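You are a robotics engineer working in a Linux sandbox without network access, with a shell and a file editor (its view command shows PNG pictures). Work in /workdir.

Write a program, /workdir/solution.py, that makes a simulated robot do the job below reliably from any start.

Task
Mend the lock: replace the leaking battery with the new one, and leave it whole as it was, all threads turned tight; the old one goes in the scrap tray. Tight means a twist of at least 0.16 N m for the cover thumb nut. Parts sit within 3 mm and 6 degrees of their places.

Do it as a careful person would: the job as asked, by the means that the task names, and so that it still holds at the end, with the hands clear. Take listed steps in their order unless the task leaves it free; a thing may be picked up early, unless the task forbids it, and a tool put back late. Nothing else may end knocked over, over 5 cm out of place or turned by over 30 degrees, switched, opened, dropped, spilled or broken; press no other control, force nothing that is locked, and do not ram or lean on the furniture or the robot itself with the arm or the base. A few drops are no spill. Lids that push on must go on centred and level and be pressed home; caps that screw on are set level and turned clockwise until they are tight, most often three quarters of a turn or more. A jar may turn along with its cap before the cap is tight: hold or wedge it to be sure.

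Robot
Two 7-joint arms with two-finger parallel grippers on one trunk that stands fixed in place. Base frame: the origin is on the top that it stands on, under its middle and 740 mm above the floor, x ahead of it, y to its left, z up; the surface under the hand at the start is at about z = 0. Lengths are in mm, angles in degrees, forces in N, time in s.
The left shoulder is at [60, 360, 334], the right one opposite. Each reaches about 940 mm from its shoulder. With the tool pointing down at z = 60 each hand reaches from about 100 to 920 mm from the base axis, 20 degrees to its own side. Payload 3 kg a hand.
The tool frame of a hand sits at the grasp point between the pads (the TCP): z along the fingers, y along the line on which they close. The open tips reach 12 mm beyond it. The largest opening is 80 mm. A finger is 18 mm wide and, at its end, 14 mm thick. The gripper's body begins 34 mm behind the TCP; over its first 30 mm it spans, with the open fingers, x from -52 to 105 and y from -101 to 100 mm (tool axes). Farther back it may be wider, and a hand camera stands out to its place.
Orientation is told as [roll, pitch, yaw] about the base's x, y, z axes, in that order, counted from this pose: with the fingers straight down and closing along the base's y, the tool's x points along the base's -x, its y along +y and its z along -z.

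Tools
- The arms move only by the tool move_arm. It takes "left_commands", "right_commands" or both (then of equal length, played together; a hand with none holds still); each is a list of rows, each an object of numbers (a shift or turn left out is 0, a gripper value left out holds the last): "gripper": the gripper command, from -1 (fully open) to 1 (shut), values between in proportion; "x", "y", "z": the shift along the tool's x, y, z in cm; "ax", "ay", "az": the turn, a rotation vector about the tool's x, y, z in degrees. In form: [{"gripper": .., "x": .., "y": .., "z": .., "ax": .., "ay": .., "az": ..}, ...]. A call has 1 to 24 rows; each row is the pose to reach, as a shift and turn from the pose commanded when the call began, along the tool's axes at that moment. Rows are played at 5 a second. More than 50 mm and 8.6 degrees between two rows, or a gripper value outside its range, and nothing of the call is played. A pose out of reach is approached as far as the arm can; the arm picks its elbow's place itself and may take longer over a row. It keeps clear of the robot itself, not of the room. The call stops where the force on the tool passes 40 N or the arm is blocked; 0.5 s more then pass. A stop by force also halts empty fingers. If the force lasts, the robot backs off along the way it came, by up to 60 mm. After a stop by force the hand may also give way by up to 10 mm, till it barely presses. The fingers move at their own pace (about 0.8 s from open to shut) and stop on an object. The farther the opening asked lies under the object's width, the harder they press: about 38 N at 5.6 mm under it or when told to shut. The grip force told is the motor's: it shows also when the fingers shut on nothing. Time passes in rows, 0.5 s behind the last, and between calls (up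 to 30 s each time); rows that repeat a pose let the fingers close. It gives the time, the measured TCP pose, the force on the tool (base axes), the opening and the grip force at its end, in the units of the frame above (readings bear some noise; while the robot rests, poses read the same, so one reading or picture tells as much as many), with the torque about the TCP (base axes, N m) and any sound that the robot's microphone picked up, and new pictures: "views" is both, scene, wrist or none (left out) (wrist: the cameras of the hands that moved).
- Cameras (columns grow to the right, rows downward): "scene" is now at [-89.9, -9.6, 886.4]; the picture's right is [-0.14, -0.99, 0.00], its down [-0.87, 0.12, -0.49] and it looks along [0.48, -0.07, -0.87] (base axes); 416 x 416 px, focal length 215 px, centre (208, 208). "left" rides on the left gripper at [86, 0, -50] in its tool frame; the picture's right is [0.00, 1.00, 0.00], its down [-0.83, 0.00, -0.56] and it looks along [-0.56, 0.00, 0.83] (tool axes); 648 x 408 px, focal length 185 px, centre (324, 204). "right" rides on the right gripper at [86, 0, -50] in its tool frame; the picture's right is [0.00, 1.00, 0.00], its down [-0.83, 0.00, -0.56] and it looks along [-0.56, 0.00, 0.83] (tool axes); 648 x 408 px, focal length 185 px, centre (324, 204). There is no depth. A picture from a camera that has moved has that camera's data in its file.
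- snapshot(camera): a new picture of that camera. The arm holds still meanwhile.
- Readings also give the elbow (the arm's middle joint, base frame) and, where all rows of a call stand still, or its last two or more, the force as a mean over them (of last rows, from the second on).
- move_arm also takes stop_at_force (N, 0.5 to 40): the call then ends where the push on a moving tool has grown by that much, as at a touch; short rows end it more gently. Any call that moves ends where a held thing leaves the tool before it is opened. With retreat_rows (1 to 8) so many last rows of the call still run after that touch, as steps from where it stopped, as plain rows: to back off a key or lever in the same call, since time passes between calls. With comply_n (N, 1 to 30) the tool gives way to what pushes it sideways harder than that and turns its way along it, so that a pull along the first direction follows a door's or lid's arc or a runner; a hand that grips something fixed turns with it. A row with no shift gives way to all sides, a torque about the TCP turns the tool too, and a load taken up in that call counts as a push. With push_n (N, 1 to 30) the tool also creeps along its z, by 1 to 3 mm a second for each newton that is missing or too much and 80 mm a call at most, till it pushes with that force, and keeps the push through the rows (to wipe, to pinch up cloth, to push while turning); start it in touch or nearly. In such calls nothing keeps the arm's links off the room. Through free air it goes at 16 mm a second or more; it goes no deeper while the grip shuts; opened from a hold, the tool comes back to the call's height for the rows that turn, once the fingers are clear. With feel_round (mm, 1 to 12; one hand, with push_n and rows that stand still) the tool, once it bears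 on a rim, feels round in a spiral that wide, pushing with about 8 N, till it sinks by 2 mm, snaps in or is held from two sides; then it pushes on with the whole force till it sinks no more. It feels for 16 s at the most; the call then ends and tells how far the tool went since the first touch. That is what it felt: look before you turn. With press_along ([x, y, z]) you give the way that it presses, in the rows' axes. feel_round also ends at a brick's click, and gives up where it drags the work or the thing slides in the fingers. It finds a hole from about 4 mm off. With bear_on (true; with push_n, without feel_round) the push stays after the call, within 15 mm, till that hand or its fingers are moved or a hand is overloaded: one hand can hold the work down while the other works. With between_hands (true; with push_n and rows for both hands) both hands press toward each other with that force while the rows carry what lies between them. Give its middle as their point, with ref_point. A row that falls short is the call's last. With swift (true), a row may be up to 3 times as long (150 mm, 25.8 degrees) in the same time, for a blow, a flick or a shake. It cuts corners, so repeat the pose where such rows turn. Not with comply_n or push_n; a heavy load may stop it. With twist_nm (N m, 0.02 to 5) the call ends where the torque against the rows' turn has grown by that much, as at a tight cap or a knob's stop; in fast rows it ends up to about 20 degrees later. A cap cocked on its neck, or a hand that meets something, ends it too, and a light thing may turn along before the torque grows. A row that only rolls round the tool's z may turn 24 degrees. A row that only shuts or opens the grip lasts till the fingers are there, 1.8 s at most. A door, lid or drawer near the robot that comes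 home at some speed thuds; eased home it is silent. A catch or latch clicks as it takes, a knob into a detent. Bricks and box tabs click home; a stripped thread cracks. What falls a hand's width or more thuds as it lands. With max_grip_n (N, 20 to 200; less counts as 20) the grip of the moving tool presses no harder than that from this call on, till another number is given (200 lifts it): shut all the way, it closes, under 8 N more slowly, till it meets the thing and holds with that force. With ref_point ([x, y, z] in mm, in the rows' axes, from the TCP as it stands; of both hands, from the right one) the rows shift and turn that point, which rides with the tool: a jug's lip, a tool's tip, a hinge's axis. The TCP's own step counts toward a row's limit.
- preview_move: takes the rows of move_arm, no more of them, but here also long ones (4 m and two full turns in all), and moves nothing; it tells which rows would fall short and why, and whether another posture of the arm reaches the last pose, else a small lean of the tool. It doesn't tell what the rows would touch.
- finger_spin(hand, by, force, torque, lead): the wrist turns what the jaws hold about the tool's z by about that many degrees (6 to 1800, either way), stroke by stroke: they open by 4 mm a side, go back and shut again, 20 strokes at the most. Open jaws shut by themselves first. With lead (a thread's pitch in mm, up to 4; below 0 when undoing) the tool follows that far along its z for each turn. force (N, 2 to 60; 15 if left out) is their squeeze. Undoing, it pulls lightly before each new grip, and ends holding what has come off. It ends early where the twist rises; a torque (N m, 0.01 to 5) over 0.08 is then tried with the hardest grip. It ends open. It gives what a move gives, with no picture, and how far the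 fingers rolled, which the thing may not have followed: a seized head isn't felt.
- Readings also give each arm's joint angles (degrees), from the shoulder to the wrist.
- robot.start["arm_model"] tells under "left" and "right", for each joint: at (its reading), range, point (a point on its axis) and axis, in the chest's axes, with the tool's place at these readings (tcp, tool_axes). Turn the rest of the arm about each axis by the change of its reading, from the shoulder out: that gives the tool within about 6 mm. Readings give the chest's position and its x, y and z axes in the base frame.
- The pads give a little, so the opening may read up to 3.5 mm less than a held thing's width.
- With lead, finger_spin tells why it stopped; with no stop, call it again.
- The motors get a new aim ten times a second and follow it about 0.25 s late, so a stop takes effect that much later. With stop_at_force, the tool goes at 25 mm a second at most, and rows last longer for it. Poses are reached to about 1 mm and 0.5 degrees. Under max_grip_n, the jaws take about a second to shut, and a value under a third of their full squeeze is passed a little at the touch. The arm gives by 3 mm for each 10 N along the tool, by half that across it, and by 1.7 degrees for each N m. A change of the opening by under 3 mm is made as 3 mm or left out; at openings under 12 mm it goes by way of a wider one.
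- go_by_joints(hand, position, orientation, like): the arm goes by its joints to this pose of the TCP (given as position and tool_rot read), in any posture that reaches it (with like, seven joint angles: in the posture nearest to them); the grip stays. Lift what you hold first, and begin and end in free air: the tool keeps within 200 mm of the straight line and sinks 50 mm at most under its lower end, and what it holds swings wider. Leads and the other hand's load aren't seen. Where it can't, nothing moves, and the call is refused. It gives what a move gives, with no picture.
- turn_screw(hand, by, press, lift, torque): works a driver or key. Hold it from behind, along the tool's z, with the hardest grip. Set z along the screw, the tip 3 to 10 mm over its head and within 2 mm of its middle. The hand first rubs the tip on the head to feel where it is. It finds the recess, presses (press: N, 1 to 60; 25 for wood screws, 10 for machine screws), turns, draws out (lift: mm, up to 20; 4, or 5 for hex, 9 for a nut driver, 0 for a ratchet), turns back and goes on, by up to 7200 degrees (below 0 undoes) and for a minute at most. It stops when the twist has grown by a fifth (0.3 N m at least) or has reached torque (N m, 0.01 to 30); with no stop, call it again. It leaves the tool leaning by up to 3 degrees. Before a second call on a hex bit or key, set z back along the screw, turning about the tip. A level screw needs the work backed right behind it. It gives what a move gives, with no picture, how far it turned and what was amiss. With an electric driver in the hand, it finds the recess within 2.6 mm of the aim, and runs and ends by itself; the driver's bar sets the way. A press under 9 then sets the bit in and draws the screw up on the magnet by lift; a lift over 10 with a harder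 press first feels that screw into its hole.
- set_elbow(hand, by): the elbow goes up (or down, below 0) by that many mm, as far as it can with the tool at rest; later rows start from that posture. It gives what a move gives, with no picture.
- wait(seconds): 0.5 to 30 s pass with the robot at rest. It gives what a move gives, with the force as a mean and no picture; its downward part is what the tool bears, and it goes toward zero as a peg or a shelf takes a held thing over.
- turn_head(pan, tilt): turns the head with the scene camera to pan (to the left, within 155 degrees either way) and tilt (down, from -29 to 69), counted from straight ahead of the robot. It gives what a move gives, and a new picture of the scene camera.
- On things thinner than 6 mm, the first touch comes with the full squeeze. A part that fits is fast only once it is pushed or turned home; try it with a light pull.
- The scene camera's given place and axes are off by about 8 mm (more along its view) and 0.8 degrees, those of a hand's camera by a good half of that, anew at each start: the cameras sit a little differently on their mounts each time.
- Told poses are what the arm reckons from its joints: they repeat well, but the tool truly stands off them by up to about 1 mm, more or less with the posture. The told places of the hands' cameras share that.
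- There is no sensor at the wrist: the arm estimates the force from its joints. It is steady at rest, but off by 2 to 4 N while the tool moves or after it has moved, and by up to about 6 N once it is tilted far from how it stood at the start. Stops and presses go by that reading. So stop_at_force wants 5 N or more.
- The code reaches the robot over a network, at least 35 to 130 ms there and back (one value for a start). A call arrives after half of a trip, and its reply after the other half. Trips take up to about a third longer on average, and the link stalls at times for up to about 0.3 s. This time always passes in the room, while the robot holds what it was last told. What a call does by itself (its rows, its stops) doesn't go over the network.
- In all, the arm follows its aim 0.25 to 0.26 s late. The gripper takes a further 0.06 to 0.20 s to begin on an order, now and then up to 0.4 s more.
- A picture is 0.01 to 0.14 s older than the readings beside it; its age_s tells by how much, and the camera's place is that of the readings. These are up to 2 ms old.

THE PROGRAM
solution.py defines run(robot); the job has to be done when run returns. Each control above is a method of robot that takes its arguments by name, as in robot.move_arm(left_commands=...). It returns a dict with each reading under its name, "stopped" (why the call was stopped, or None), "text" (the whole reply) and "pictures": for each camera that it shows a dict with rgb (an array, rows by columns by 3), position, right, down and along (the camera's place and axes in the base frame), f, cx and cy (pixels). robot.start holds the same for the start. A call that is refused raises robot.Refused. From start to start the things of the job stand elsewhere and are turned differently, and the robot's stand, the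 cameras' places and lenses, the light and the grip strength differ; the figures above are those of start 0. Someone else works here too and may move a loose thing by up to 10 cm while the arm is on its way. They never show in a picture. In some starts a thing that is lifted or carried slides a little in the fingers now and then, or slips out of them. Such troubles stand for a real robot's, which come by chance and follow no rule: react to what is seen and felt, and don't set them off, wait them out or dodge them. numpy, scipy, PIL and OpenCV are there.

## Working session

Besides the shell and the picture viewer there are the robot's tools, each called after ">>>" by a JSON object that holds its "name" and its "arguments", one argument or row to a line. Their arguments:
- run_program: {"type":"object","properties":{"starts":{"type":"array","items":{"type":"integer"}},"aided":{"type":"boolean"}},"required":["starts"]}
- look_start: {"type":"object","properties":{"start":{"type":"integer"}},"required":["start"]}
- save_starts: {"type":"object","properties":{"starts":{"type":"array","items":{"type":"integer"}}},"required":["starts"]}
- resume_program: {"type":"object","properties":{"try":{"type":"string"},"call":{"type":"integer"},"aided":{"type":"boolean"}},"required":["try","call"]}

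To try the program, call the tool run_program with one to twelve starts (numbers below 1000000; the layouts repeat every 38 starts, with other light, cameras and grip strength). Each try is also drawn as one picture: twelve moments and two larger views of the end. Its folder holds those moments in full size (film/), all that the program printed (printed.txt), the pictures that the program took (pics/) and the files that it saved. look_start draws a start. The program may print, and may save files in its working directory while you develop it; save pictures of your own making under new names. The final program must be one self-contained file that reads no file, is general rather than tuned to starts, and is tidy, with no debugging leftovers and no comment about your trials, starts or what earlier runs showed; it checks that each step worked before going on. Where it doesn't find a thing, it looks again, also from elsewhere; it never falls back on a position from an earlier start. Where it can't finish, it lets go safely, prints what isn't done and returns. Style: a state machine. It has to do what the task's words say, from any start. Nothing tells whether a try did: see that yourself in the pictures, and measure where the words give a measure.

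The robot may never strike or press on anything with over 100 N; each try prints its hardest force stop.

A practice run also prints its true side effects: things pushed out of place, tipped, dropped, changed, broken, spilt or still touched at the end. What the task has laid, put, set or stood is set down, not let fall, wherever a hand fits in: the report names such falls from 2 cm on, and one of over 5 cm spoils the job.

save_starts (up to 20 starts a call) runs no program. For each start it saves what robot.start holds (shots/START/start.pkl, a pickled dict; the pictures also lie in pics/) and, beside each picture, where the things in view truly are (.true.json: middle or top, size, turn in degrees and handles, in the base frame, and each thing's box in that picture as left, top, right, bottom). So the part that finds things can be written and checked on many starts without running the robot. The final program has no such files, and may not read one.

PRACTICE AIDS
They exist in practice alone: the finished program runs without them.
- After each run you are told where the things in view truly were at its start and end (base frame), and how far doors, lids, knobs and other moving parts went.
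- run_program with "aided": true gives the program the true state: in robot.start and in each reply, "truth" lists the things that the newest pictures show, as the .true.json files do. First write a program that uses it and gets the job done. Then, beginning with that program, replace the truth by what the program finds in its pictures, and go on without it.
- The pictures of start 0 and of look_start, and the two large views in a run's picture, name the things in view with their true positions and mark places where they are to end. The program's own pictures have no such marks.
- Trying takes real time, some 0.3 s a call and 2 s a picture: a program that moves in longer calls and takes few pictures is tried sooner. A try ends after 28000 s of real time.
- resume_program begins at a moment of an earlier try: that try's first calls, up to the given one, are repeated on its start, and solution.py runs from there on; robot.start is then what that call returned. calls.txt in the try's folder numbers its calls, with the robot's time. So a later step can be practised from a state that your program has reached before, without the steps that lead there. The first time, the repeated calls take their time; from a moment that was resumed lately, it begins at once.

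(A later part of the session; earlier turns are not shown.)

```bash
cd /workdir && cat src/c_vision.py src/d_arm.py
```

```text
# ---------------------------------------------------------------- seeing

class View:
    """One picture, balanced so that the lit table is white. Blinds are (shape, frame) that hide things."""

    def __init__(self, picture, mount=np.eye(4), hand=()):
        axes = np.array([picture[name] for name in ("right", "down", "along")], float).T
        self.camera = frame(picture["position"], Rotation.from_matrix(axes).as_matrix()) @ mount
        self.focal, self.centre = picture["f"], np.array([picture["cx"], picture["cy"]]) - 0.5
        self.hand, self.blinds = list(hand), []
        rgb = cv2.GaussianBlur(np.asarray(picture["rgb"], np.float32), (0, 0), 0.6) + 0.5
        self.size = np.array(rgb.shape[1::-1])
        pixels = rgb[:rgb.shape[0] * 2 // 3:3, ::3].reshape(-1, 3)
        paleness = pixels.min(1) / pixels.max(1)
        pale = pixels[paleness >= min(0.7, np.percentile(paleness, 80))]
        light = pale.sum(1)
        low, high = np.percentile(light, [60, 90])
        self.rgb = rgb / np.median(pale[(light >= low) & (light <= high)], 0).astype(np.float32)
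        self.hue, self.saturation, self.value = cv2.split(cv2.cvtColor(self.rgb + 0.02, cv2.COLOR_RGB2HSV))
        self.brightness, self.masks = np.log(cv2.GaussianBlur(self.value, (0, 0), 1)), {}

    def mask(self, colour):
        """How well each pixel fits a named colour, from 0 to 1; "print" is fine detail of any colour."""
        if colour == "print" and colour not in self.masks:
            smooth = cv2.GaussianBlur(self.value, (0, 0), 2)
            self.masks[colour] = ramp(cv2.GaussianBlur(np.abs(self.value / smooth - 1), (0, 0), 2.5), 0.02, 0.08)
        if colour not in self.masks:
            hue, spread, saturation, value = COLOURS[colour]
            shade = ramp(self.saturation, *saturation) * ramp(self.value, *value)
            self.masks[colour] = shade * ramp(np.abs(wrap(self.hue - hue)), spread + 5, spread)
        return self.masks[colour]

    def spread(self, colour, point, width):
        """A colour's mask, grown by what that width at that point measures in the picture."""
        size = int(np.clip(width * self.focal / np.linalg.norm(point - self.camera[:3, 3]), 5, 90))
        return cv2.dilate(self.mask(colour), np.ones((size, size)))

    def project(self, points, camera=None):
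        back = inverse(self.camera if camera is None else camera)
        local = apply(back, np.reshape(points, (-1, 3))).reshape(np.shape(points))
        return local[..., :2] / np.maximum(local[..., 2:], 1.0) * self.focal + self.centre

    def sample(self, image, points):
        pixels = np.clip(np.rint(self.project(points)), 0, self.size - 1).astype(int)
        return image[pixels[..., 1], pixels[..., 0]]

    def shows(self, points):
        pixels = self.project(points)
        seen = ((pixels > 3) & (pixels < self.size - 4)).all(1) & (apply(inverse(self.camera), points)[:, 2] > 15)
        for shape, pose in self.hand + self.blinds:
            seen[seen] = ~shape.hides(pose, self.camera[:3, 3], points[seen])
        return seen

    def outline(self, shape, pose):
        """The visible outline: which points of the shape are on it, their pixels and the outward normals there."""
        eye = self.camera[:3, 3]
        sight = apply(inverse(pose), eye) - shape.points
        rim = ((sight * shape.faces).sum(1) > 0) != ((sight * shape.others).sum(1) > 0)
        beyond = apply(pose, shape.points[rim] + 0.6 * shape.outward[rim])
        rim[rim] = self.shows(apply(pose, shape.points[rim])) & ~shape.hides(pose, eye, beyond)
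        local = shape.points[rim]
        pixels = self.project(apply(pose, local))
        along = self.project(apply(pose, local + 0.1 * shape.tangents[rim])) - pixels
        inward = self.project(apply(pose, local - 0.1 * shape.outward[rim])) - pixels
        normals = along[:, ::-1] * [1, -1] / (np.linalg.norm(along, axis=1)[:, None] + 1e-9)
        return rim, pixels, normals * -np.sign((normals * inward).sum(1))[:, None]

    def offsets(self, pixels, normals, colour, reach):
        """How far along each normal the colour ends or, with no colour, any edge lies; NaN if nowhere."""
        if not len(pixels):
            return np.zeros(0)
        steps = np.arange(-reach - 2, reach + 2.01, 0.5)
        image = self.mask(colour) if colour else self.rgb
        profile = 0
        for side in (-1, 0, 1):
            centres = pixels + side * normals[:, ::-1] * [1, -1]
            spots = (centres[:, None] + normals[:, None] * steps[:, None]).astype(np.float32)
            profile = profile + cv2.remap(image, spots, None, cv2.INTER_LINEAR, borderMode=cv2.BORDER_REPLICATE) / 3
        change = profile[:, 2:-4] - profile[:, 4:-2]
        if colour:
            strength = (profile[:, :-6] - profile[:, 6:] + change) / 2
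        else:
            grey = change.mean(2, keepdims=True)
            strength = 4.5 * np.linalg.norm(2 * (change - grey) + grey, axis=2)
        steps = steps[3:-3]
        best = np.argmax((strength * np.exp(-0.5 * (steps / reach) ** 2))[:, 1:-1], 1) + 1
        before, peak, after = (strength[np.arange(len(best)), best + k] for k in (-1, 0, 1))
        between = 0.25 * (before - after) / np.minimum(before - 2 * peak + after, -1e-6)
        return np.where(peak > 0.2, steps[best] + np.clip(between, -0.5, 0.5), np.nan)


def fit(views, rounds, pose, doubt, axes=None, mount_doubt=(0,) * 6):
    """Fits a frame, and with mount_doubt the camera's mount, to outlines; returns it and the mount's change.

    A round is (reach in pixels, looks). The doubts tell how far it may be off along and about
    three axes; 0 holds that one.
    """
    axes = frame(pose[:3, 3]) if axes is None else axes
    spread = np.r_[doubt, mount_doubt].astype(float)
    cameras, free = [view.camera for view in views], spread > 0

    def unpack(values):
        change = np.zeros(12)
        change[free] = values * spread[free]
        return axes @ twist(change[:6]) @ inverse(axes) @ pose, twist(change[6:])

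    def misfit(values, found, scale):
        placed, mount = unpack(values)
        gaps = np.concatenate([((view.project(apply(placed, local), camera @ mount) - pixels) * normals).sum(1) - off
                               for view, camera, local, pixels, normals, off in found])
        return np.r_[np.sign(gaps) * scale * np.sqrt(np.log1p((gaps / scale) ** 2)), values]

    values = np.zeros(free.sum())
    for reach, looks in rounds:
        found = []
        for (view, camera), (shape, colour) in itertools.product(zip(views, cameras), looks):
            rim, pixels, normals = view.outline(shape, unpack(values)[0])
            off = view.offsets(pixels, normals, colour, reach)
            found.append((view, camera, *(each[np.isfinite(off)] for each in (shape.points[rim], pixels, normals, off))))
        values = least_squares(misfit, values, args=(found, reach / 4), method="lm", xtol=1e-3, max_nfev=200).x
        for view, camera in zip(views, cameras):
            view.camera = camera @ unpack(values)[1]
    return unpack(values)


def agreement(views, looks, pose):
    """The share of the visible outlines that lies on edges of the pictures; sides and ends count alike."""
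    hits, ends = [], []
    for view, (shape, _) in itertools.product(views, looks):
        rim, pixels, normals = view.outline(shape, pose)
        hits += list(np.abs(view.offsets(pixels, normals, None, 3)) < 1.1)
        ends += list(np.abs(shape.tangents[rim, 0]) < 0.7)
    hits, ends, share = np.array(hits, bool), np.array(ends, bool), sum(hits) / max(len(hits), 12)
    return np.sqrt(np.prod([(hits[group].sum() + 4 * share) / (group.sum() + 4) for group in (ends, ~ends)]))


def rounds_for(looks, reaches):
    """Rounds that close in, by colour where there is one, and end on the edges."""
    coloured, plain = [look for look in looks if look[1]], [(shape, None) for shape, _ in looks]
    return [(reach, coloured or plain) for reach in reaches] + [(2, plain), (1.5, plain)]


def refine(views, looks, pose, doubt, reaches=(8, 4, 2), axes=None):
    """Fits a frame by colour and by edges alone; returns the better of the two."""
    plain = [(shape, None) for shape, _ in looks]
    poses = [fit(views, rounds, pose, doubt, axes)[0]
             for rounds in (rounds_for(looks, reaches), [(reach, plain) for reach in (4, 2, 1.5)])]
    return max(poses, key=lambda pose: agreement(views, looks, pose))


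def average(values, weights):
    return (values * weights).sum(-1) / np.maximum(weights.sum(-1), 1e-9)


class Patch:
    """The top of a shape's first prism, known by its colour. Its points: the top, rings around top and foot."""

    def __init__(self, shape, colour):
        square = lattice(np.linspace(-1, 1, 5), np.linspace(-1, 1, 5), [1])
        corners, self.colour = shape.corners[0], colour
        middle, half = (corners.max(0) + corners.min(0)) / 2, np.ptp(corners, axis=0) / 2
        ring = square[np.abs(square[:, :2]).max(1) == 1] * (half * [1.08, 1.08, 1] + [5, 5, 0])
        self.points = middle + np.r_[square * half * [0.8, 0.8, 1], ring, ring * [1, 1, -1]]
        self.top = self.points[:25]

    def score(self, view, points, seen):
        """How much more the top shows the colour than what is around it."""
        top, high, low = np.split(view.sample(view.mask(self.colour), points), [25, 41], -1)
        return average(top, seen[:25]) - average(np.minimum(high, low), seen[25:41])


class Crust:
    """The grey top of the leaking battery, known by its white label and the pale crust at the other end."""
    colour = "grey"
    points = top = lattice(np.linspace(-45, 45, 12), (-10, -6, 0, 6, 10), [16.3])

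    def score(self, view, points, seen):
        """How far the brightness follows that pattern, beyond what chance gives."""
        (x, y, _), values, total = self.top.T, view.sample(view.brightness, points), 0
        pattern = np.exp(-np.minimum(((x + 20) / 26) ** 8 + (y / 3.5) ** 2, ((x - 28) / 14) ** 2 + (y / 8) ** 2))
        for end in (seen & (x < 6), seen & (x > 6)):
            first, second = (each - average(each, end)[..., None] for each in (values, pattern))
            total += average(first * second, end) / np.sqrt(average(first ** 2, end) * average(second ** 2, end) + 1e-4)
        return (total / 2 - 0.2) * ramp(average(view.sample(view.mask(self.colour), points), seen), 0, 0.3)


def likeness(views, marks, poses):
    """For frames close to the first one: how well the marks that are visible show."""
    scores = []
    for mark, view in itertools.product(marks, views):
        points = mark.points @ poses[:, :3, :3].transpose(0, 2, 1) + poses[:, None, :3, 3]
        seen = view.shows(points[0])
        scores.append((mark.score(view, points, seen), seen[:len(mark.top)].mean()))
    return average(*map(np.transpose, zip(*scores)))


def climb(views, marks, pose, doubt):
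    """Moves a frame by random steps that get smaller to where the marks show best; returns (score, frame)."""
    chance = np.random.default_rng(0)
    for size in (1, 1, 0.6, 0.6, 0.3, 0.3):
        steps = chance.normal(size=(150, 6)) * np.multiply(doubt, size) * (np.arange(150) > 0)[:, None]
        poses = np.repeat(pose[None], len(steps), 0)
        poses[:, :3, :3] = Rotation.from_rotvec(steps[:, 3:], degrees=True).as_matrix() @ pose[:3, :3]
        poses[:, :3, 3] += steps[:, :3]
        scores = likeness(views, marks, poses)
        pose = poses[np.argmax(scores)]
    return scores.max(), pose


def search(views, marks, rests, area, yaws, count=3):
    """Tries a thing at all places of the area (x and y range) and at all yaws; returns the best (score, frame)."""
    best = []
    for rest in rests:
        top = apply(rest, marks[0].top)
        anchor, sides = top.mean(0), np.ptp(top[:, :2], axis=0)
        spots = lattice(*(np.arange(*span, np.clip(sides.min() / 5, 5, 14)) for span in area), [anchor[2]])
        seen = np.array([view.shows(spots) for view in views])
        near = np.array([view.sample(view.spread(marks[0].colour, spots.mean(0), sides.min()), spots) for view in views])
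        turns = np.arange(*yaws, np.clip(900 / sides.max(), 6, 20))
        pairs = lattice(np.flatnonzero((seen & (near > 0.5)).any(0)), range(len(turns))).astype(int)
        rotations, scores = np.array([turn(yaw=yaw).T for yaw in turns]), np.zeros(len(pairs))
        for mark in marks:
            offsets, whole = (apply(rest, mark.points) - anchor) @ rotations, np.ones(len(mark.points), bool)
            for batch in np.array_split(np.arange(len(pairs)), len(pairs) // 4000 + 1):
                rows, columns = pairs[batch].T
                for view, share in zip(views, seen / (seen.sum(0) + 0.3 * (len(views) - seen.sum(0)))):
                    scores[batch] += share[rows] * mark.score(view, spots[rows, None] + offsets[columns], whole)
            kept = np.argsort(-scores)[:6000]
            pairs, scores = pairs[kept], scores[kept]
        for _ in range(count):
            if not len(scores) or scores[0] < 0.1 * len(marks):
                break
            places, angles = spots[pairs[:, 0]], turns[pairs[:, 1]]
            best.append((scores[0] / len(marks), flat(*places[0], angles[0]) @ frame(-anchor) @ rest))
            kept = np.linalg.norm(places - places[0], axis=1) > sides.max() / 2
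            kept |= np.abs(wrap(angles - angles[0], yaws[1] - yaws[0])) > 50
            pairs, scores = pairs[kept], scores[kept]
    return sorted(best, key=lambda pair: -pair[0])


# ---------------------------------------------------------------- moving

def eased(length, speed):
    """The shares of a way that are done after each row, with a gentle start and stop."""
    for count in itertools.count(1):
        rising = 14.0 * (np.arange(count) + 0.6)
        steps = np.minimum(speed, np.minimum(rising, rising[::-1]))
        if steps.sum() >= length:
            return np.cumsum(steps) / steps.sum()


class Arm:
    """One arm and its camera. aim is the pose that it is commanded to, pose the measured one."""
    REACH = (300.0, 720.0)      # from the shoulder, with the tool upright
    WRIST = (-157.0, 68.0)      # the last joint's range, well inside its ends
    PARKED = ((500, 420, 420), [50, -28, -48, 124, -20, 78, 8])
    READY = ((480, 300, 330), [5, -10, 0, 138, 0, 53, 0])
    GIVE = 0.36                 # along the tool, in mm for each N

    def __init__(self, robot, side):
        self.robot, self.side = robot, side
        self.sign = 1.0 if side == "left" else -1.0
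        self.shoulder = np.array([60.0, 360.0 * self.sign])
        self.mount, self.heard = None, ""
        self.read(robot.start)
        self.aim = self.pose

    def read(self, reply):
        self.opening = reply[self.side + "_opening"]
        pose = np.r_[reply[self.side + "_position"], reply[self.side + "_tool_rot"]]
        self.pose = self.wound(pose, reply[self.side + "_joint angles"][6])
        self.heard += " ".join(re.findall("heard:.*", reply["text"]))
        return reply

    def polar(self, position):
        x, y = position[..., 0] - self.shoulder[0], position[..., 1] - self.shoulder[1]
        return np.hypot(x, y), np.degrees(np.arctan2(y, x))

    def spans(self, position):
        return self.REACH[0] <= self.polar(position)[0] <= self.REACH[1]

    def wrist(self, pose):
        """About where the last joint stands at a pose."""
        return self.sign * (pose[..., 5] - self.polar(pose)[1])

    def strain(self, pose):
        return abs(self.wrist(pose) - sum(self.WRIST) / 2)

    def effort(self, shifts, tool):
        """For a tool frame at each of many shifts: 0 well within reach, 300 at about its end."""
        radius, azimuth = self.polar(shifts + apply(tool, [0, 0, -200]))
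        strain = np.abs(wrap(self.sign * (tool_pose(tool)[5] - azimuth) - np.mean(self.WRIST)))
        return np.max([0 * radius, 6 * (350 - radius), 3 * (radius - 680), 6 * (strain - 95)], 0)

    def wound(self, pose, wrist=sum(WRIST) / 2):
        """The same pose, with the yaw that brings the last joint nearest to an angle."""
        return shifted(pose, yaw=self.sign * 360.0 * np.round((wrist - self.wrist(pose)) / 360.0))

    def pose_at(self, tool):
        return self.wound(tool_pose(tool))

    def sweep(self, goal, count, bulge=0.0):
        """Poses from the aim to a goal, round the shoulder."""
        shares = np.linspace(0, 1, count)
        poses = self.aim + np.outer(shares, goal - self.aim)
        radius, azimuth = (first + shares * (last - first) for first, last in zip(*map(self.polar, (self.aim, goal))))
        radius, azimuth = radius + bulge * np.sin(np.pi * shares), np.radians(azimuth)
        poses[:, :2] = self.shoulder + radius[:, None] * np.c_[np.cos(azimuth), np.sin(azimuth)]
        return poses

    def rows(self, poses):
        here, rows = inverse(tool_frame(self.aim)), []
        for pose in poses:
            step = here @ tool_frame(pose)
            spin, expected = Rotation.from_matrix(step[:3, :3]).as_rotvec(degrees=True), self.aim[5] - pose[5]
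            if abs(expected) > 150 and spin[2] * expected < 0:
                spin *= 1 - 360.0 / np.linalg.norm(spin)
            rows.append(dict(zip(("x", "y", "z", "ax", "ay", "az"), map(float, np.r_[step[:3, 3] / 10, spin]))))
        return rows

    def misses(self, poses):
        """The indices of those poses, taken in turn, that are out of reach."""
        text = self.robot.preview_move(**{self.side + "_commands": self.rows(poses)})["text"]
        return [int(row) - 1 for rows in re.findall(r"fall short: row ([\d, ]+)", text)
                for row in re.findall(r"\d+", rows)]

    def reaches(self, pose, hover=0.0):
        """Tells whether the arm can come down to a pose from that far above it."""
        way = self.sweep(pose, 7)[1:]
        way[:, 2] = max(200.0, pose[2] + hover)
        return max(self.misses([*way, shifted(pose, hover), pose]), default=0) < len(way)

    def play(self, poses, openings=(), **options):
        """Plays a row for each pose; returns why the call ended early, or None."""
        rows, start = self.rows(poses), self.aim
        for index, opening in dict(openings).items():
            rows[index]["gripper"] = float(np.clip(1 - opening / 40, -1, 1))
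        reply = self.read(self.robot.move_arm(**{self.side + "_commands": rows}, **options))
        ended = reply["stopped"] or ("out of reach" if "out of reach" in reply["text"] else None)
        way = poses[-1] - start
        if "on the row's line" in reply["text"] and np.linalg.norm(way[:3]) > 0.5:
            self.aim = start + way * np.dot(self.pose[:3] - start[:3], way[:3]) / np.dot(way[:3], way[:3])
        else:
            self.aim = self.pose if ended else poses[-1]
        if "left the tool" in reply["text"]:
            raise Trouble("it slipped out of the fingers")
        return ended

    def follow(self, path, speed, opening=None, **options):
        """Moves through the poses of a path, by speed mm a row at most; returns why it ended early, or None."""
        path = np.vstack([self.aim, path])
        legs = np.diff(path, axis=0)
        lengths = np.maximum(np.linalg.norm(legs[:, :3], axis=1), np.linalg.norm(legs[:, 3:], axis=1) * speed / 7.8)
        marks = np.r_[0, np.cumsum(lengths + 1e-6)]
        calls = int(np.ceil(len(eased(marks[-1], speed)) / 21))
        for call in range(calls):
            stations = (call + eased(marks[-1] / calls, speed)) * marks[-1] / calls
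            poses = np.array([np.interp(stations, marks, column) for column in path.T]).T
            ended = self.play(poses, {} if opening is None else {0: opening}, **options)
            if ended:
                return ended
        return None

    def strays(self):
        off = np.abs(self.pose - self.aim)
        return off[:3].max() > 1.2 or off[3:].max() > 0.7

    def go(self, *path, speed=40.0, opening=None):
        """Moves through free air and comes to rest at the path's end."""
        ended = self.follow(path, speed, opening)
        if not ended and self.strays():
            self.wait()
        if (self.strays() or ended == "out of reach") and np.abs(self.pose - path[-1]).max() < 25:
            self.aim = self.pose
            ended = self.follow(path[-1], 15.0)
        if ended:
            raise Trouble(f"the {self.side} arm stopped: {ended}")

    def touch(self, goal, slack=0.0, force=8.0):
        """Moves slowly toward a goal; tells whether it met something. Farther than slack from it, it makes sure."""
        for _ in range(3):
            before = self.pose
            ended = self.follow(goal, 4.0, stop_at_force=force)
            if ended == "out of reach":
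                raise Trouble(f"the {self.side} arm stopped: {ended}")
            if not ended or abs(self.pose[2] - goal[2]) < slack or abs(self.pose[2] - before[2]) < 1:
                break
        return bool(ended)

    def feel(self, width):
        """Presses lightly and feels round until what it holds sinks in."""
        self.play([self.aim] * 3, push_n=10, feel_round=width)
        self.aim = self.pose

    def press(self, force):
        """Presses down on what it touches, and eases off again."""
        self.play([shifted(self.aim, -force * self.GIVE * share) for share in (0.3, 0.6, 0.8, 1, 1, 1, 1, 0.5, 0.05)])

    def grip(self, opening, **options):
        self.play([self.aim], {0: opening}, **options)

    def wait(self):
        self.read(self.robot.wait(seconds=0.5))

    def posture(self, posture):
        (x, y, z), joints = posture
        self.read(self.robot.go_by_joints(hand=self.side, position=[x, y * self.sign, z], orientation=[0, 0, 0],
                                          like=joints))
        self.aim = self.pose

    def look(self):
        picture = self.robot.snapshot(camera=self.side)["pictures"][self.side]
        hand = Shape(*HAND[:2], *fingers(self.opening)), tool_frame(self.pose)
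        return View(picture, np.eye(4) if self.mount is None else self.mount, [hand])

    def roll_range(self):
        """The lowest and the highest yaw to which the hand can roll where it is."""
        ends = []
        for wrist in self.WRIST:
            span = self.sign * (wrist - self.wrist(self.aim))
            yaws = np.linspace(0, span, min(int(abs(span) / 10) + 2, 24))
            missed = self.misses([shifted(self.aim, yaw=yaw) for yaw in yaws])
            ends.append(self.aim[5] + (yaws[max(missed[0] - 1, 0)] - 5 * np.sign(span) if missed else span))
        return min(ends), max(ends)

    def roll_rows(self, start, yaw):
        return [shifted(start, yaw=step) for step in
                np.linspace(0, yaw - start[5], int(abs(yaw - start[5]) / 23) + 2)[1:]]
```

```bash
cd /workdir && cat src/e_room.py
```

```text
# ---------------------------------------------------------------- the room

class Room:
    """What is known of the things: it finds them in views, and plans on a map of their heights."""
    TABLE = ((60, 700), (-640, 480))
    PARKING = ((80, 640), (-560, 470))
    WALL = 670.0
    CORNER, CELL, CELLS = np.array([-150.0, -800.0]), 5.0, np.array([200, 300])

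    def __init__(self):
        self.parts = make_parts()
        *self.outer, self.old, self.new = self.parts
        self.cover = next(part for part in self.outer if part.name == "cover")
        self.nuts = [part for part in self.outer if part.fastening == "thread"]
        self.lock = Thing("lock", Shape(*BLOCK.prisms, *WORKS.prisms), [(BLOCK, "wood"), (BLOCK_TOP, None)], 360)
        self.tray = Thing("scrap tray", TRAY, [(TRAY_OUTSIDE, "red")])
        self.leaflet = Thing("leaflet", LEAFLET, [(PAGE, "print")], 360)
        self.shunned = []           # (shape, frame) where nothing is to be laid
        self.pillars = self.heights([(PILLARS, np.eye(4))], 15)

    def next_move(self):
        """The part that is to be moved next, or None, and where it goes."""
        if self.old.place != "tray":
            part = next((part for part in self.outer if part.place != "table"), self.old)
            return part, "tray" if part is self.old else "table"
        stack = [self.new, *self.outer[::-1]]
        return next((part for part in stack if not (part.place == "lock" and part.fast)), None), "lock"

    def pose(self, thing):
        if thing.place != "lock":
            return thing.pose
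        return None if self.lock.pose is None else self.lock.pose @ thing.seat

    def solids(self, *without):
        things = [thing for thing in (self.lock, self.tray, self.leaflet, *self.parts) if thing not in without]
        return [(thing.shape, self.pose(thing)) for thing in things if self.pose(thing) is not None]

    # ---- finding things in views

    def seated_looks(self, parts):
        return [(part.looks[0][0].placed(part.seat[0, 3], part.seat[2, 3]), part.looks[0][1])
                for part in parts if part.place == "lock"]

    def looks(self, thing):
        """The outlines to which a thing is fitted. The lock adds its nuts."""
        return thing.looks + (self.seated_looks(self.nuts) if thing is self.lock else [])

    def marks(self, thing):
        """The patches by which a thing is known. The lock adds its outer parts or what they cover."""
        looks = thing.looks
        if thing is self.lock:
            looks = looks + self.seated_looks(self.outer) + [(CIRCUIT, "green")] * (self.cover.place != "lock")
        return [Crust()] if thing is self.old else [Patch(shape, colour) for shape, colour in looks if colour]

    def rate(self, thing, views, pose):
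        """How sure it is, from 0 to 1, that the views show a thing at a frame."""
        self.blind(views, thing)
        self.last = agreement(views, self.looks(thing), pose), likeness(views, self.marks(thing), pose[None])[0]
        return self.last[0] * ramp(self.last[1], 0.0, 0.3)

    def blind(self, views, thing):
        """Lets all else that is known hide what lies behind it in the views."""
        without = [thing] + [nut for nut in self.nuts if thing is self.lock and nut.place == "lock"]
        blinds = self.solids(*without) + [(PILLARS, np.eye(4))]
        if thing is self.lock and thing.pose is not None:
            blinds.append((WORKS, thing.pose))
        for view in views:
            view.blinds = blinds

    def survey(self, view):
        """Takes the rough places of the things not yet seen from a picture of the whole table."""
        for thing, rest, yaws, least in ((self.lock, np.eye(4), (-180, 180), 0.24),
                                         (self.leaflet, PAGE_REST, (-130, -50), 0.5),
                                         (self.tray, np.eye(4), (0, 180), 0.7), (self.new, flat(z=8), (0, 180), 0.5)):
            if thing.pose is None:
                self.blind([view], thing)
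                hits = search([view], self.marks(thing), [rest], self.TABLE, yaws)
                if hits and hits[0][0] > least:
                    thing.pose = hits[0][1] @ inverse(rest)
                    self.shunned += [(BOARD, thing.pose)] * (thing is self.new)

    def candidates(self, thing, views, centre, radius):
        """The likely frames of a thing: its last one, a part's seat, and the best within a radius."""
        known, thing.pose, marks = thing.pose, None, self.marks(thing)
        self.blind(views, thing)
        thing.pose = known
        area = [(max(middle - radius, low), min(middle + radius, high))
                for middle, (low, high) in zip(centre, self.TABLE)]
        rests = [flat(z=z) for z in ((3, 22, 42, 72) if thing in self.parts else (0,))]
        poses = [pose for _, pose in search(views, marks, rests, area, (0, thing.period), 4)]
        if thing in self.parts:
            hits = sorted((climb(views, marks, pose, (4, 4, 5, 7, 7, 4)) for pose in poses), key=lambda hit: -hit[0])
            poses = [self.lock.pose @ thing.seat] + [pose for _, pose in hits]
        twins = [self.pose(nut) for nut in self.nuts if thing in self.nuts and nut is not thing]
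        return [pose for pose in [known] + poses
                if pose is not None and all(distance(pose, twin) > 15 for twin in twins)]

    def best(self, thing, known, fits):
        """Of (score, frame, ...) the best, or Nones. A thing has rather not turned end for end."""
        def merit(found):
            return found[0] - 0.1 * (known is not None and abs(wrap(heading(found[1]) - heading(known))) > 90)

        thing.pose, found = known, max(fits, key=merit, default=(0, None, None))
        return found[1:] if found[0] > 0.5 else (None, None)

    def calibrate(self, views, centre, radius):
        """Fits the lock and the camera's mount to views from all round it; returns both frames, or Nones."""
        lock, known, cameras, fits = self.lock, self.lock.pose, [view.camera for view in views], []
        for lock.pose in self.candidates(lock, views, centre, radius)[:3 * (len(views) > 1)]:
            for view, camera in zip(views, cameras):
                view.camera = camera
            mount = np.eye(4)
            for rounds in (rounds_for(self.looks(lock), (20, 12, 6))[:3], rounds_for(self.looks(lock), (4, 3))):
                self.blind(views, lock)
                lock.pose, change = fit(views, rounds, lock.pose, (20, 20, 0, 0, 0, 5), mount_doubt=(8, 8, 8, 1, 1, 1))
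                mount = mount @ change
            fits.append((self.rate(lock, views, lock.pose), lock.pose, mount))
        return self.best(lock, known, fits)

    def recognise(self, thing, views, centre, radius):
        """Looks for a thing within a radius, in any slight tilt; returns its frame, or None."""
        known, fits = thing.pose, []
        doubt = (10, 10, 15, 12, 12, 8) if thing in self.parts else (15, 15, 0, 0, 0, 8)
        for thing.pose in self.candidates(thing, views, centre, radius)[:7]:
            for reaches in ((12, 8), (4, 2)):
                self.blind(views, thing)
                thing.pose = refine(views, self.looks(thing), thing.pose, doubt, reaches)
            fits.append((self.rate(thing, views, thing.pose), thing.pose))
        return self.best(thing, known, fits)[0]

    def settle(self, thing, pose, views):
        """Enters a thing that was found at a frame: which way round it is and what it lies on."""
        if thing is self.new:
            ends = [sum(view.sample(view.saturation, apply(pose @ flat(yaw=yaw), LABEL)).mean() for view in views)
                    for yaw in (0, 180)]
            pose = pose @ flat(yaw=180 * int(np.argmin(ends)))
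        elif thing.pose is not None:
            pose = pose @ flat(yaw=thing.period * round(wrap(heading(thing.pose) - heading(pose)) / thing.period))
        thing.pose, thing.place = pose, "loose"
        if thing not in self.parts or (abs(pose[2, 3]) < 3.5 and tilt(pose) < 6):
            thing.pose, thing.place = levelled(pose), "table"
        elif thing is self.old and np.all(np.abs(apply(inverse(self.tray.pose), pose[:3, 3])) < (35, 35, 12)):
            thing.place = "tray"
        elif self.seated(thing, pose):
            thing.place = "lock"
        if thing in self.parts:
            thing.fast &= thing.place == "lock"

    def seated(self, part, pose):
        off = inverse(self.lock.pose @ part.seat) @ pose
        turned = 0 if part in self.nuts else abs(wrap(heading(off), part.period))
        return np.linalg.norm(off[:3, 3]) < 3 and max(turned, tilt(off)) < 5

    def refit(self, thing, view):
        doubt = 2 if thing is self.lock else 5
        self.blind([view], thing)
        pose = refine([view], self.looks(thing), self.pose(thing), (doubt, doubt, 0, 0, 0, doubt * (thing.period > 45)))
        return self.rate(thing, [view], pose), pose

    def follow_up(self, thing, view):
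        """Makes the frames of a thing and of what it is in more exact from a close view, or finds them astray."""
        base = {"lock": self.lock, "tray": self.tray}.get(thing.place)
        for each in (base, thing)[base is None:]:
            score, pose = self.refit(each, view)
            if each is self.lock and sum(view.outline(shape, pose)[0].sum() for shape, _ in self.looks(each)) < 50:
                continue
            if score < 0.4 or (each.place == "lock" and distance(pose, self.pose(each)) > 4):
                thing.pose = self.pose(thing)
                thing.place = each.place = "astray"
                raise Trouble(f"the {each.name} is not where it should be")
            each.pose = pose

    # ---- planning

    def heights(self, solids, margin):
        grid = np.zeros(self.CELLS, np.float32)
        prisms = [apply(pose, corners) for shape, pose in solids for corners in shape.corners]
        for corners in sorted(prisms, key=lambda corners: corners[:, 2].max()):
            cells = np.rint((corners[:, :2] - self.CORNER) / self.CELL).astype(np.int32)
            cv2.fillConvexPoly(grid, cv2.convexHull(cells[:, ::-1].copy()), float(corners[:, 2].max()))
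        size = 2 * round(margin / self.CELL) + 1
        return cv2.dilate(grid, cv2.getStructuringElement(cv2.MORPH_ELLIPSE, (size, size)))

    def height_at(self, grid, points):
        cells = np.clip(np.rint((points[..., :2] - self.CORNER) / self.CELL), 0, self.CELLS - 1).astype(int)
        return grid[cells[..., 0], cells[..., 1]]

    def depth(self, grid, points):
        """How deep the points of a body lie under the map at the most."""
        return (self.height_at(grid, points) - points[..., 2]).max(-1)

    def cleared(self, pose):
        """The pose, raised as far as the open hand needs."""
        points = apply(tool_frame(pose), hand_points(80))
        return shifted(pose, max(self.depth(self.heights(self.solids(), 20), points) + 20, 0))

    def routes(self, arm, goal, opening, part, held, sag):
        """Paths to a goal, the best first. They pass over what is in the way; a part is carried low."""
        grid, paths = self.heights(self.solids(part), 15), []
        load = np.zeros((1, 3)) if part is None else apply(held, part.shape.filling) + [0, 0, sag]
        body, way = np.r_[load, hand_points(opening)], np.abs(goal - arm.aim)
        length = np.linalg.norm(way[:2])
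        for bulge in (0, 50, -50, 100, -100, 160, -160)[:7 if length > 80 else 1]:
            path = arm.sweep(goal, int((length + abs(bulge) + 2 * way[3:].max()) / 10) + 2, bulge)
            points = np.array([apply(tool_frame(pose), body) for pose in path])
            needed = path[:, 2] + self.depth(grid, points) + 15
            needed = np.maximum(needed, 0 if part else min(arm.aim[2], goal[2]))
            needed[[0, -1]] = np.maximum(needed[[0, -1]], [arm.aim[2], goal[2]])
            apart = np.abs(np.subtract.outer(*[np.arange(len(path))] * 2))
            path[:, 2] = (needed - 15 * np.maximum(apart - 1, 0)).max(1)
            barred = self.height_at(self.pillars, points[:, :len(load)]).any() or points[..., 0].max() > self.WALL
            paths.append((path[:, 2].mean() + 0.06 * abs(bulge) + 1000 * barred, np.vstack([path, goal])))
        return [path for _, path in sorted(paths, key=lambda pair: pair[0])]

    def spots(self, part, layer, taker):
        """Free places on the table where a part can be laid and picked up again, each by an (arm, grip); best first.

        Room is kept for the cover, as few places take it.
        """
        start, solids, found = self.pose(part), self.solids(part) + self.shunned, []
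        if part is not self.cover and self.cover.place == "lock":
            kept = self.spots(self.cover, *[(taker[0], self.cover.grip)] * 2)
            solids += [(self.cover.shape, spot) for spot in kept[:1]]
        grids = {margin: np.maximum(self.heights(solids, margin), self.pillars) for margin in (10, 20, 35)}
        spots = lattice(*(np.arange(*span, 15) for span in self.PARKING), [0])
        spots = spots[self.height_at(grids[10], spots) == 0]
        body = np.vstack([part.shape.filling] + [apply(grip, hand_points(part.opening)) for _, grip in (layer, taker)])
        for yaw in np.arange(-180, 180, 20):
            turned = flat(yaw=heading(start) + yaw)
            effort = sum(arm.effort(spots, turned @ grip) for arm, grip in (layer, taker))
            places, effort = spots[effort < 250], effort[effort < 250]
            points = places[:, None] + apply(turned, body)
            own, room = points[:, :len(part.shape.filling), :2], np.zeros(len(places))
            free = ((own > np.min(self.PARKING, 1)) & (own < np.max(self.PARKING, 1))).all((1, 2))
            free &= (points[..., 0] < self.WALL).all(1)
            for margin, grid in grids.items():
                tops = self.height_at(grid, points[free])
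                free[free] = ((tops == 0) | (tops < points[free][..., 2] - 4)).all(1)
                room += margin * free
            aside = places[:, 1] * (layer[0].sign + taker[0].sign)
            costs = (np.linalg.norm(places - start[:3, 3], axis=1) - aside) / 4 + abs(yaw) / 2 + effort - 5 * room
            found += [(costs[i], frame(places[i]) @ turned) for i in np.argsort(costs + 1e6 * (room == 0))[:3] if room[i]]
        return [spot for _, spot in sorted(found, key=lambda pair: pair[0])]
```

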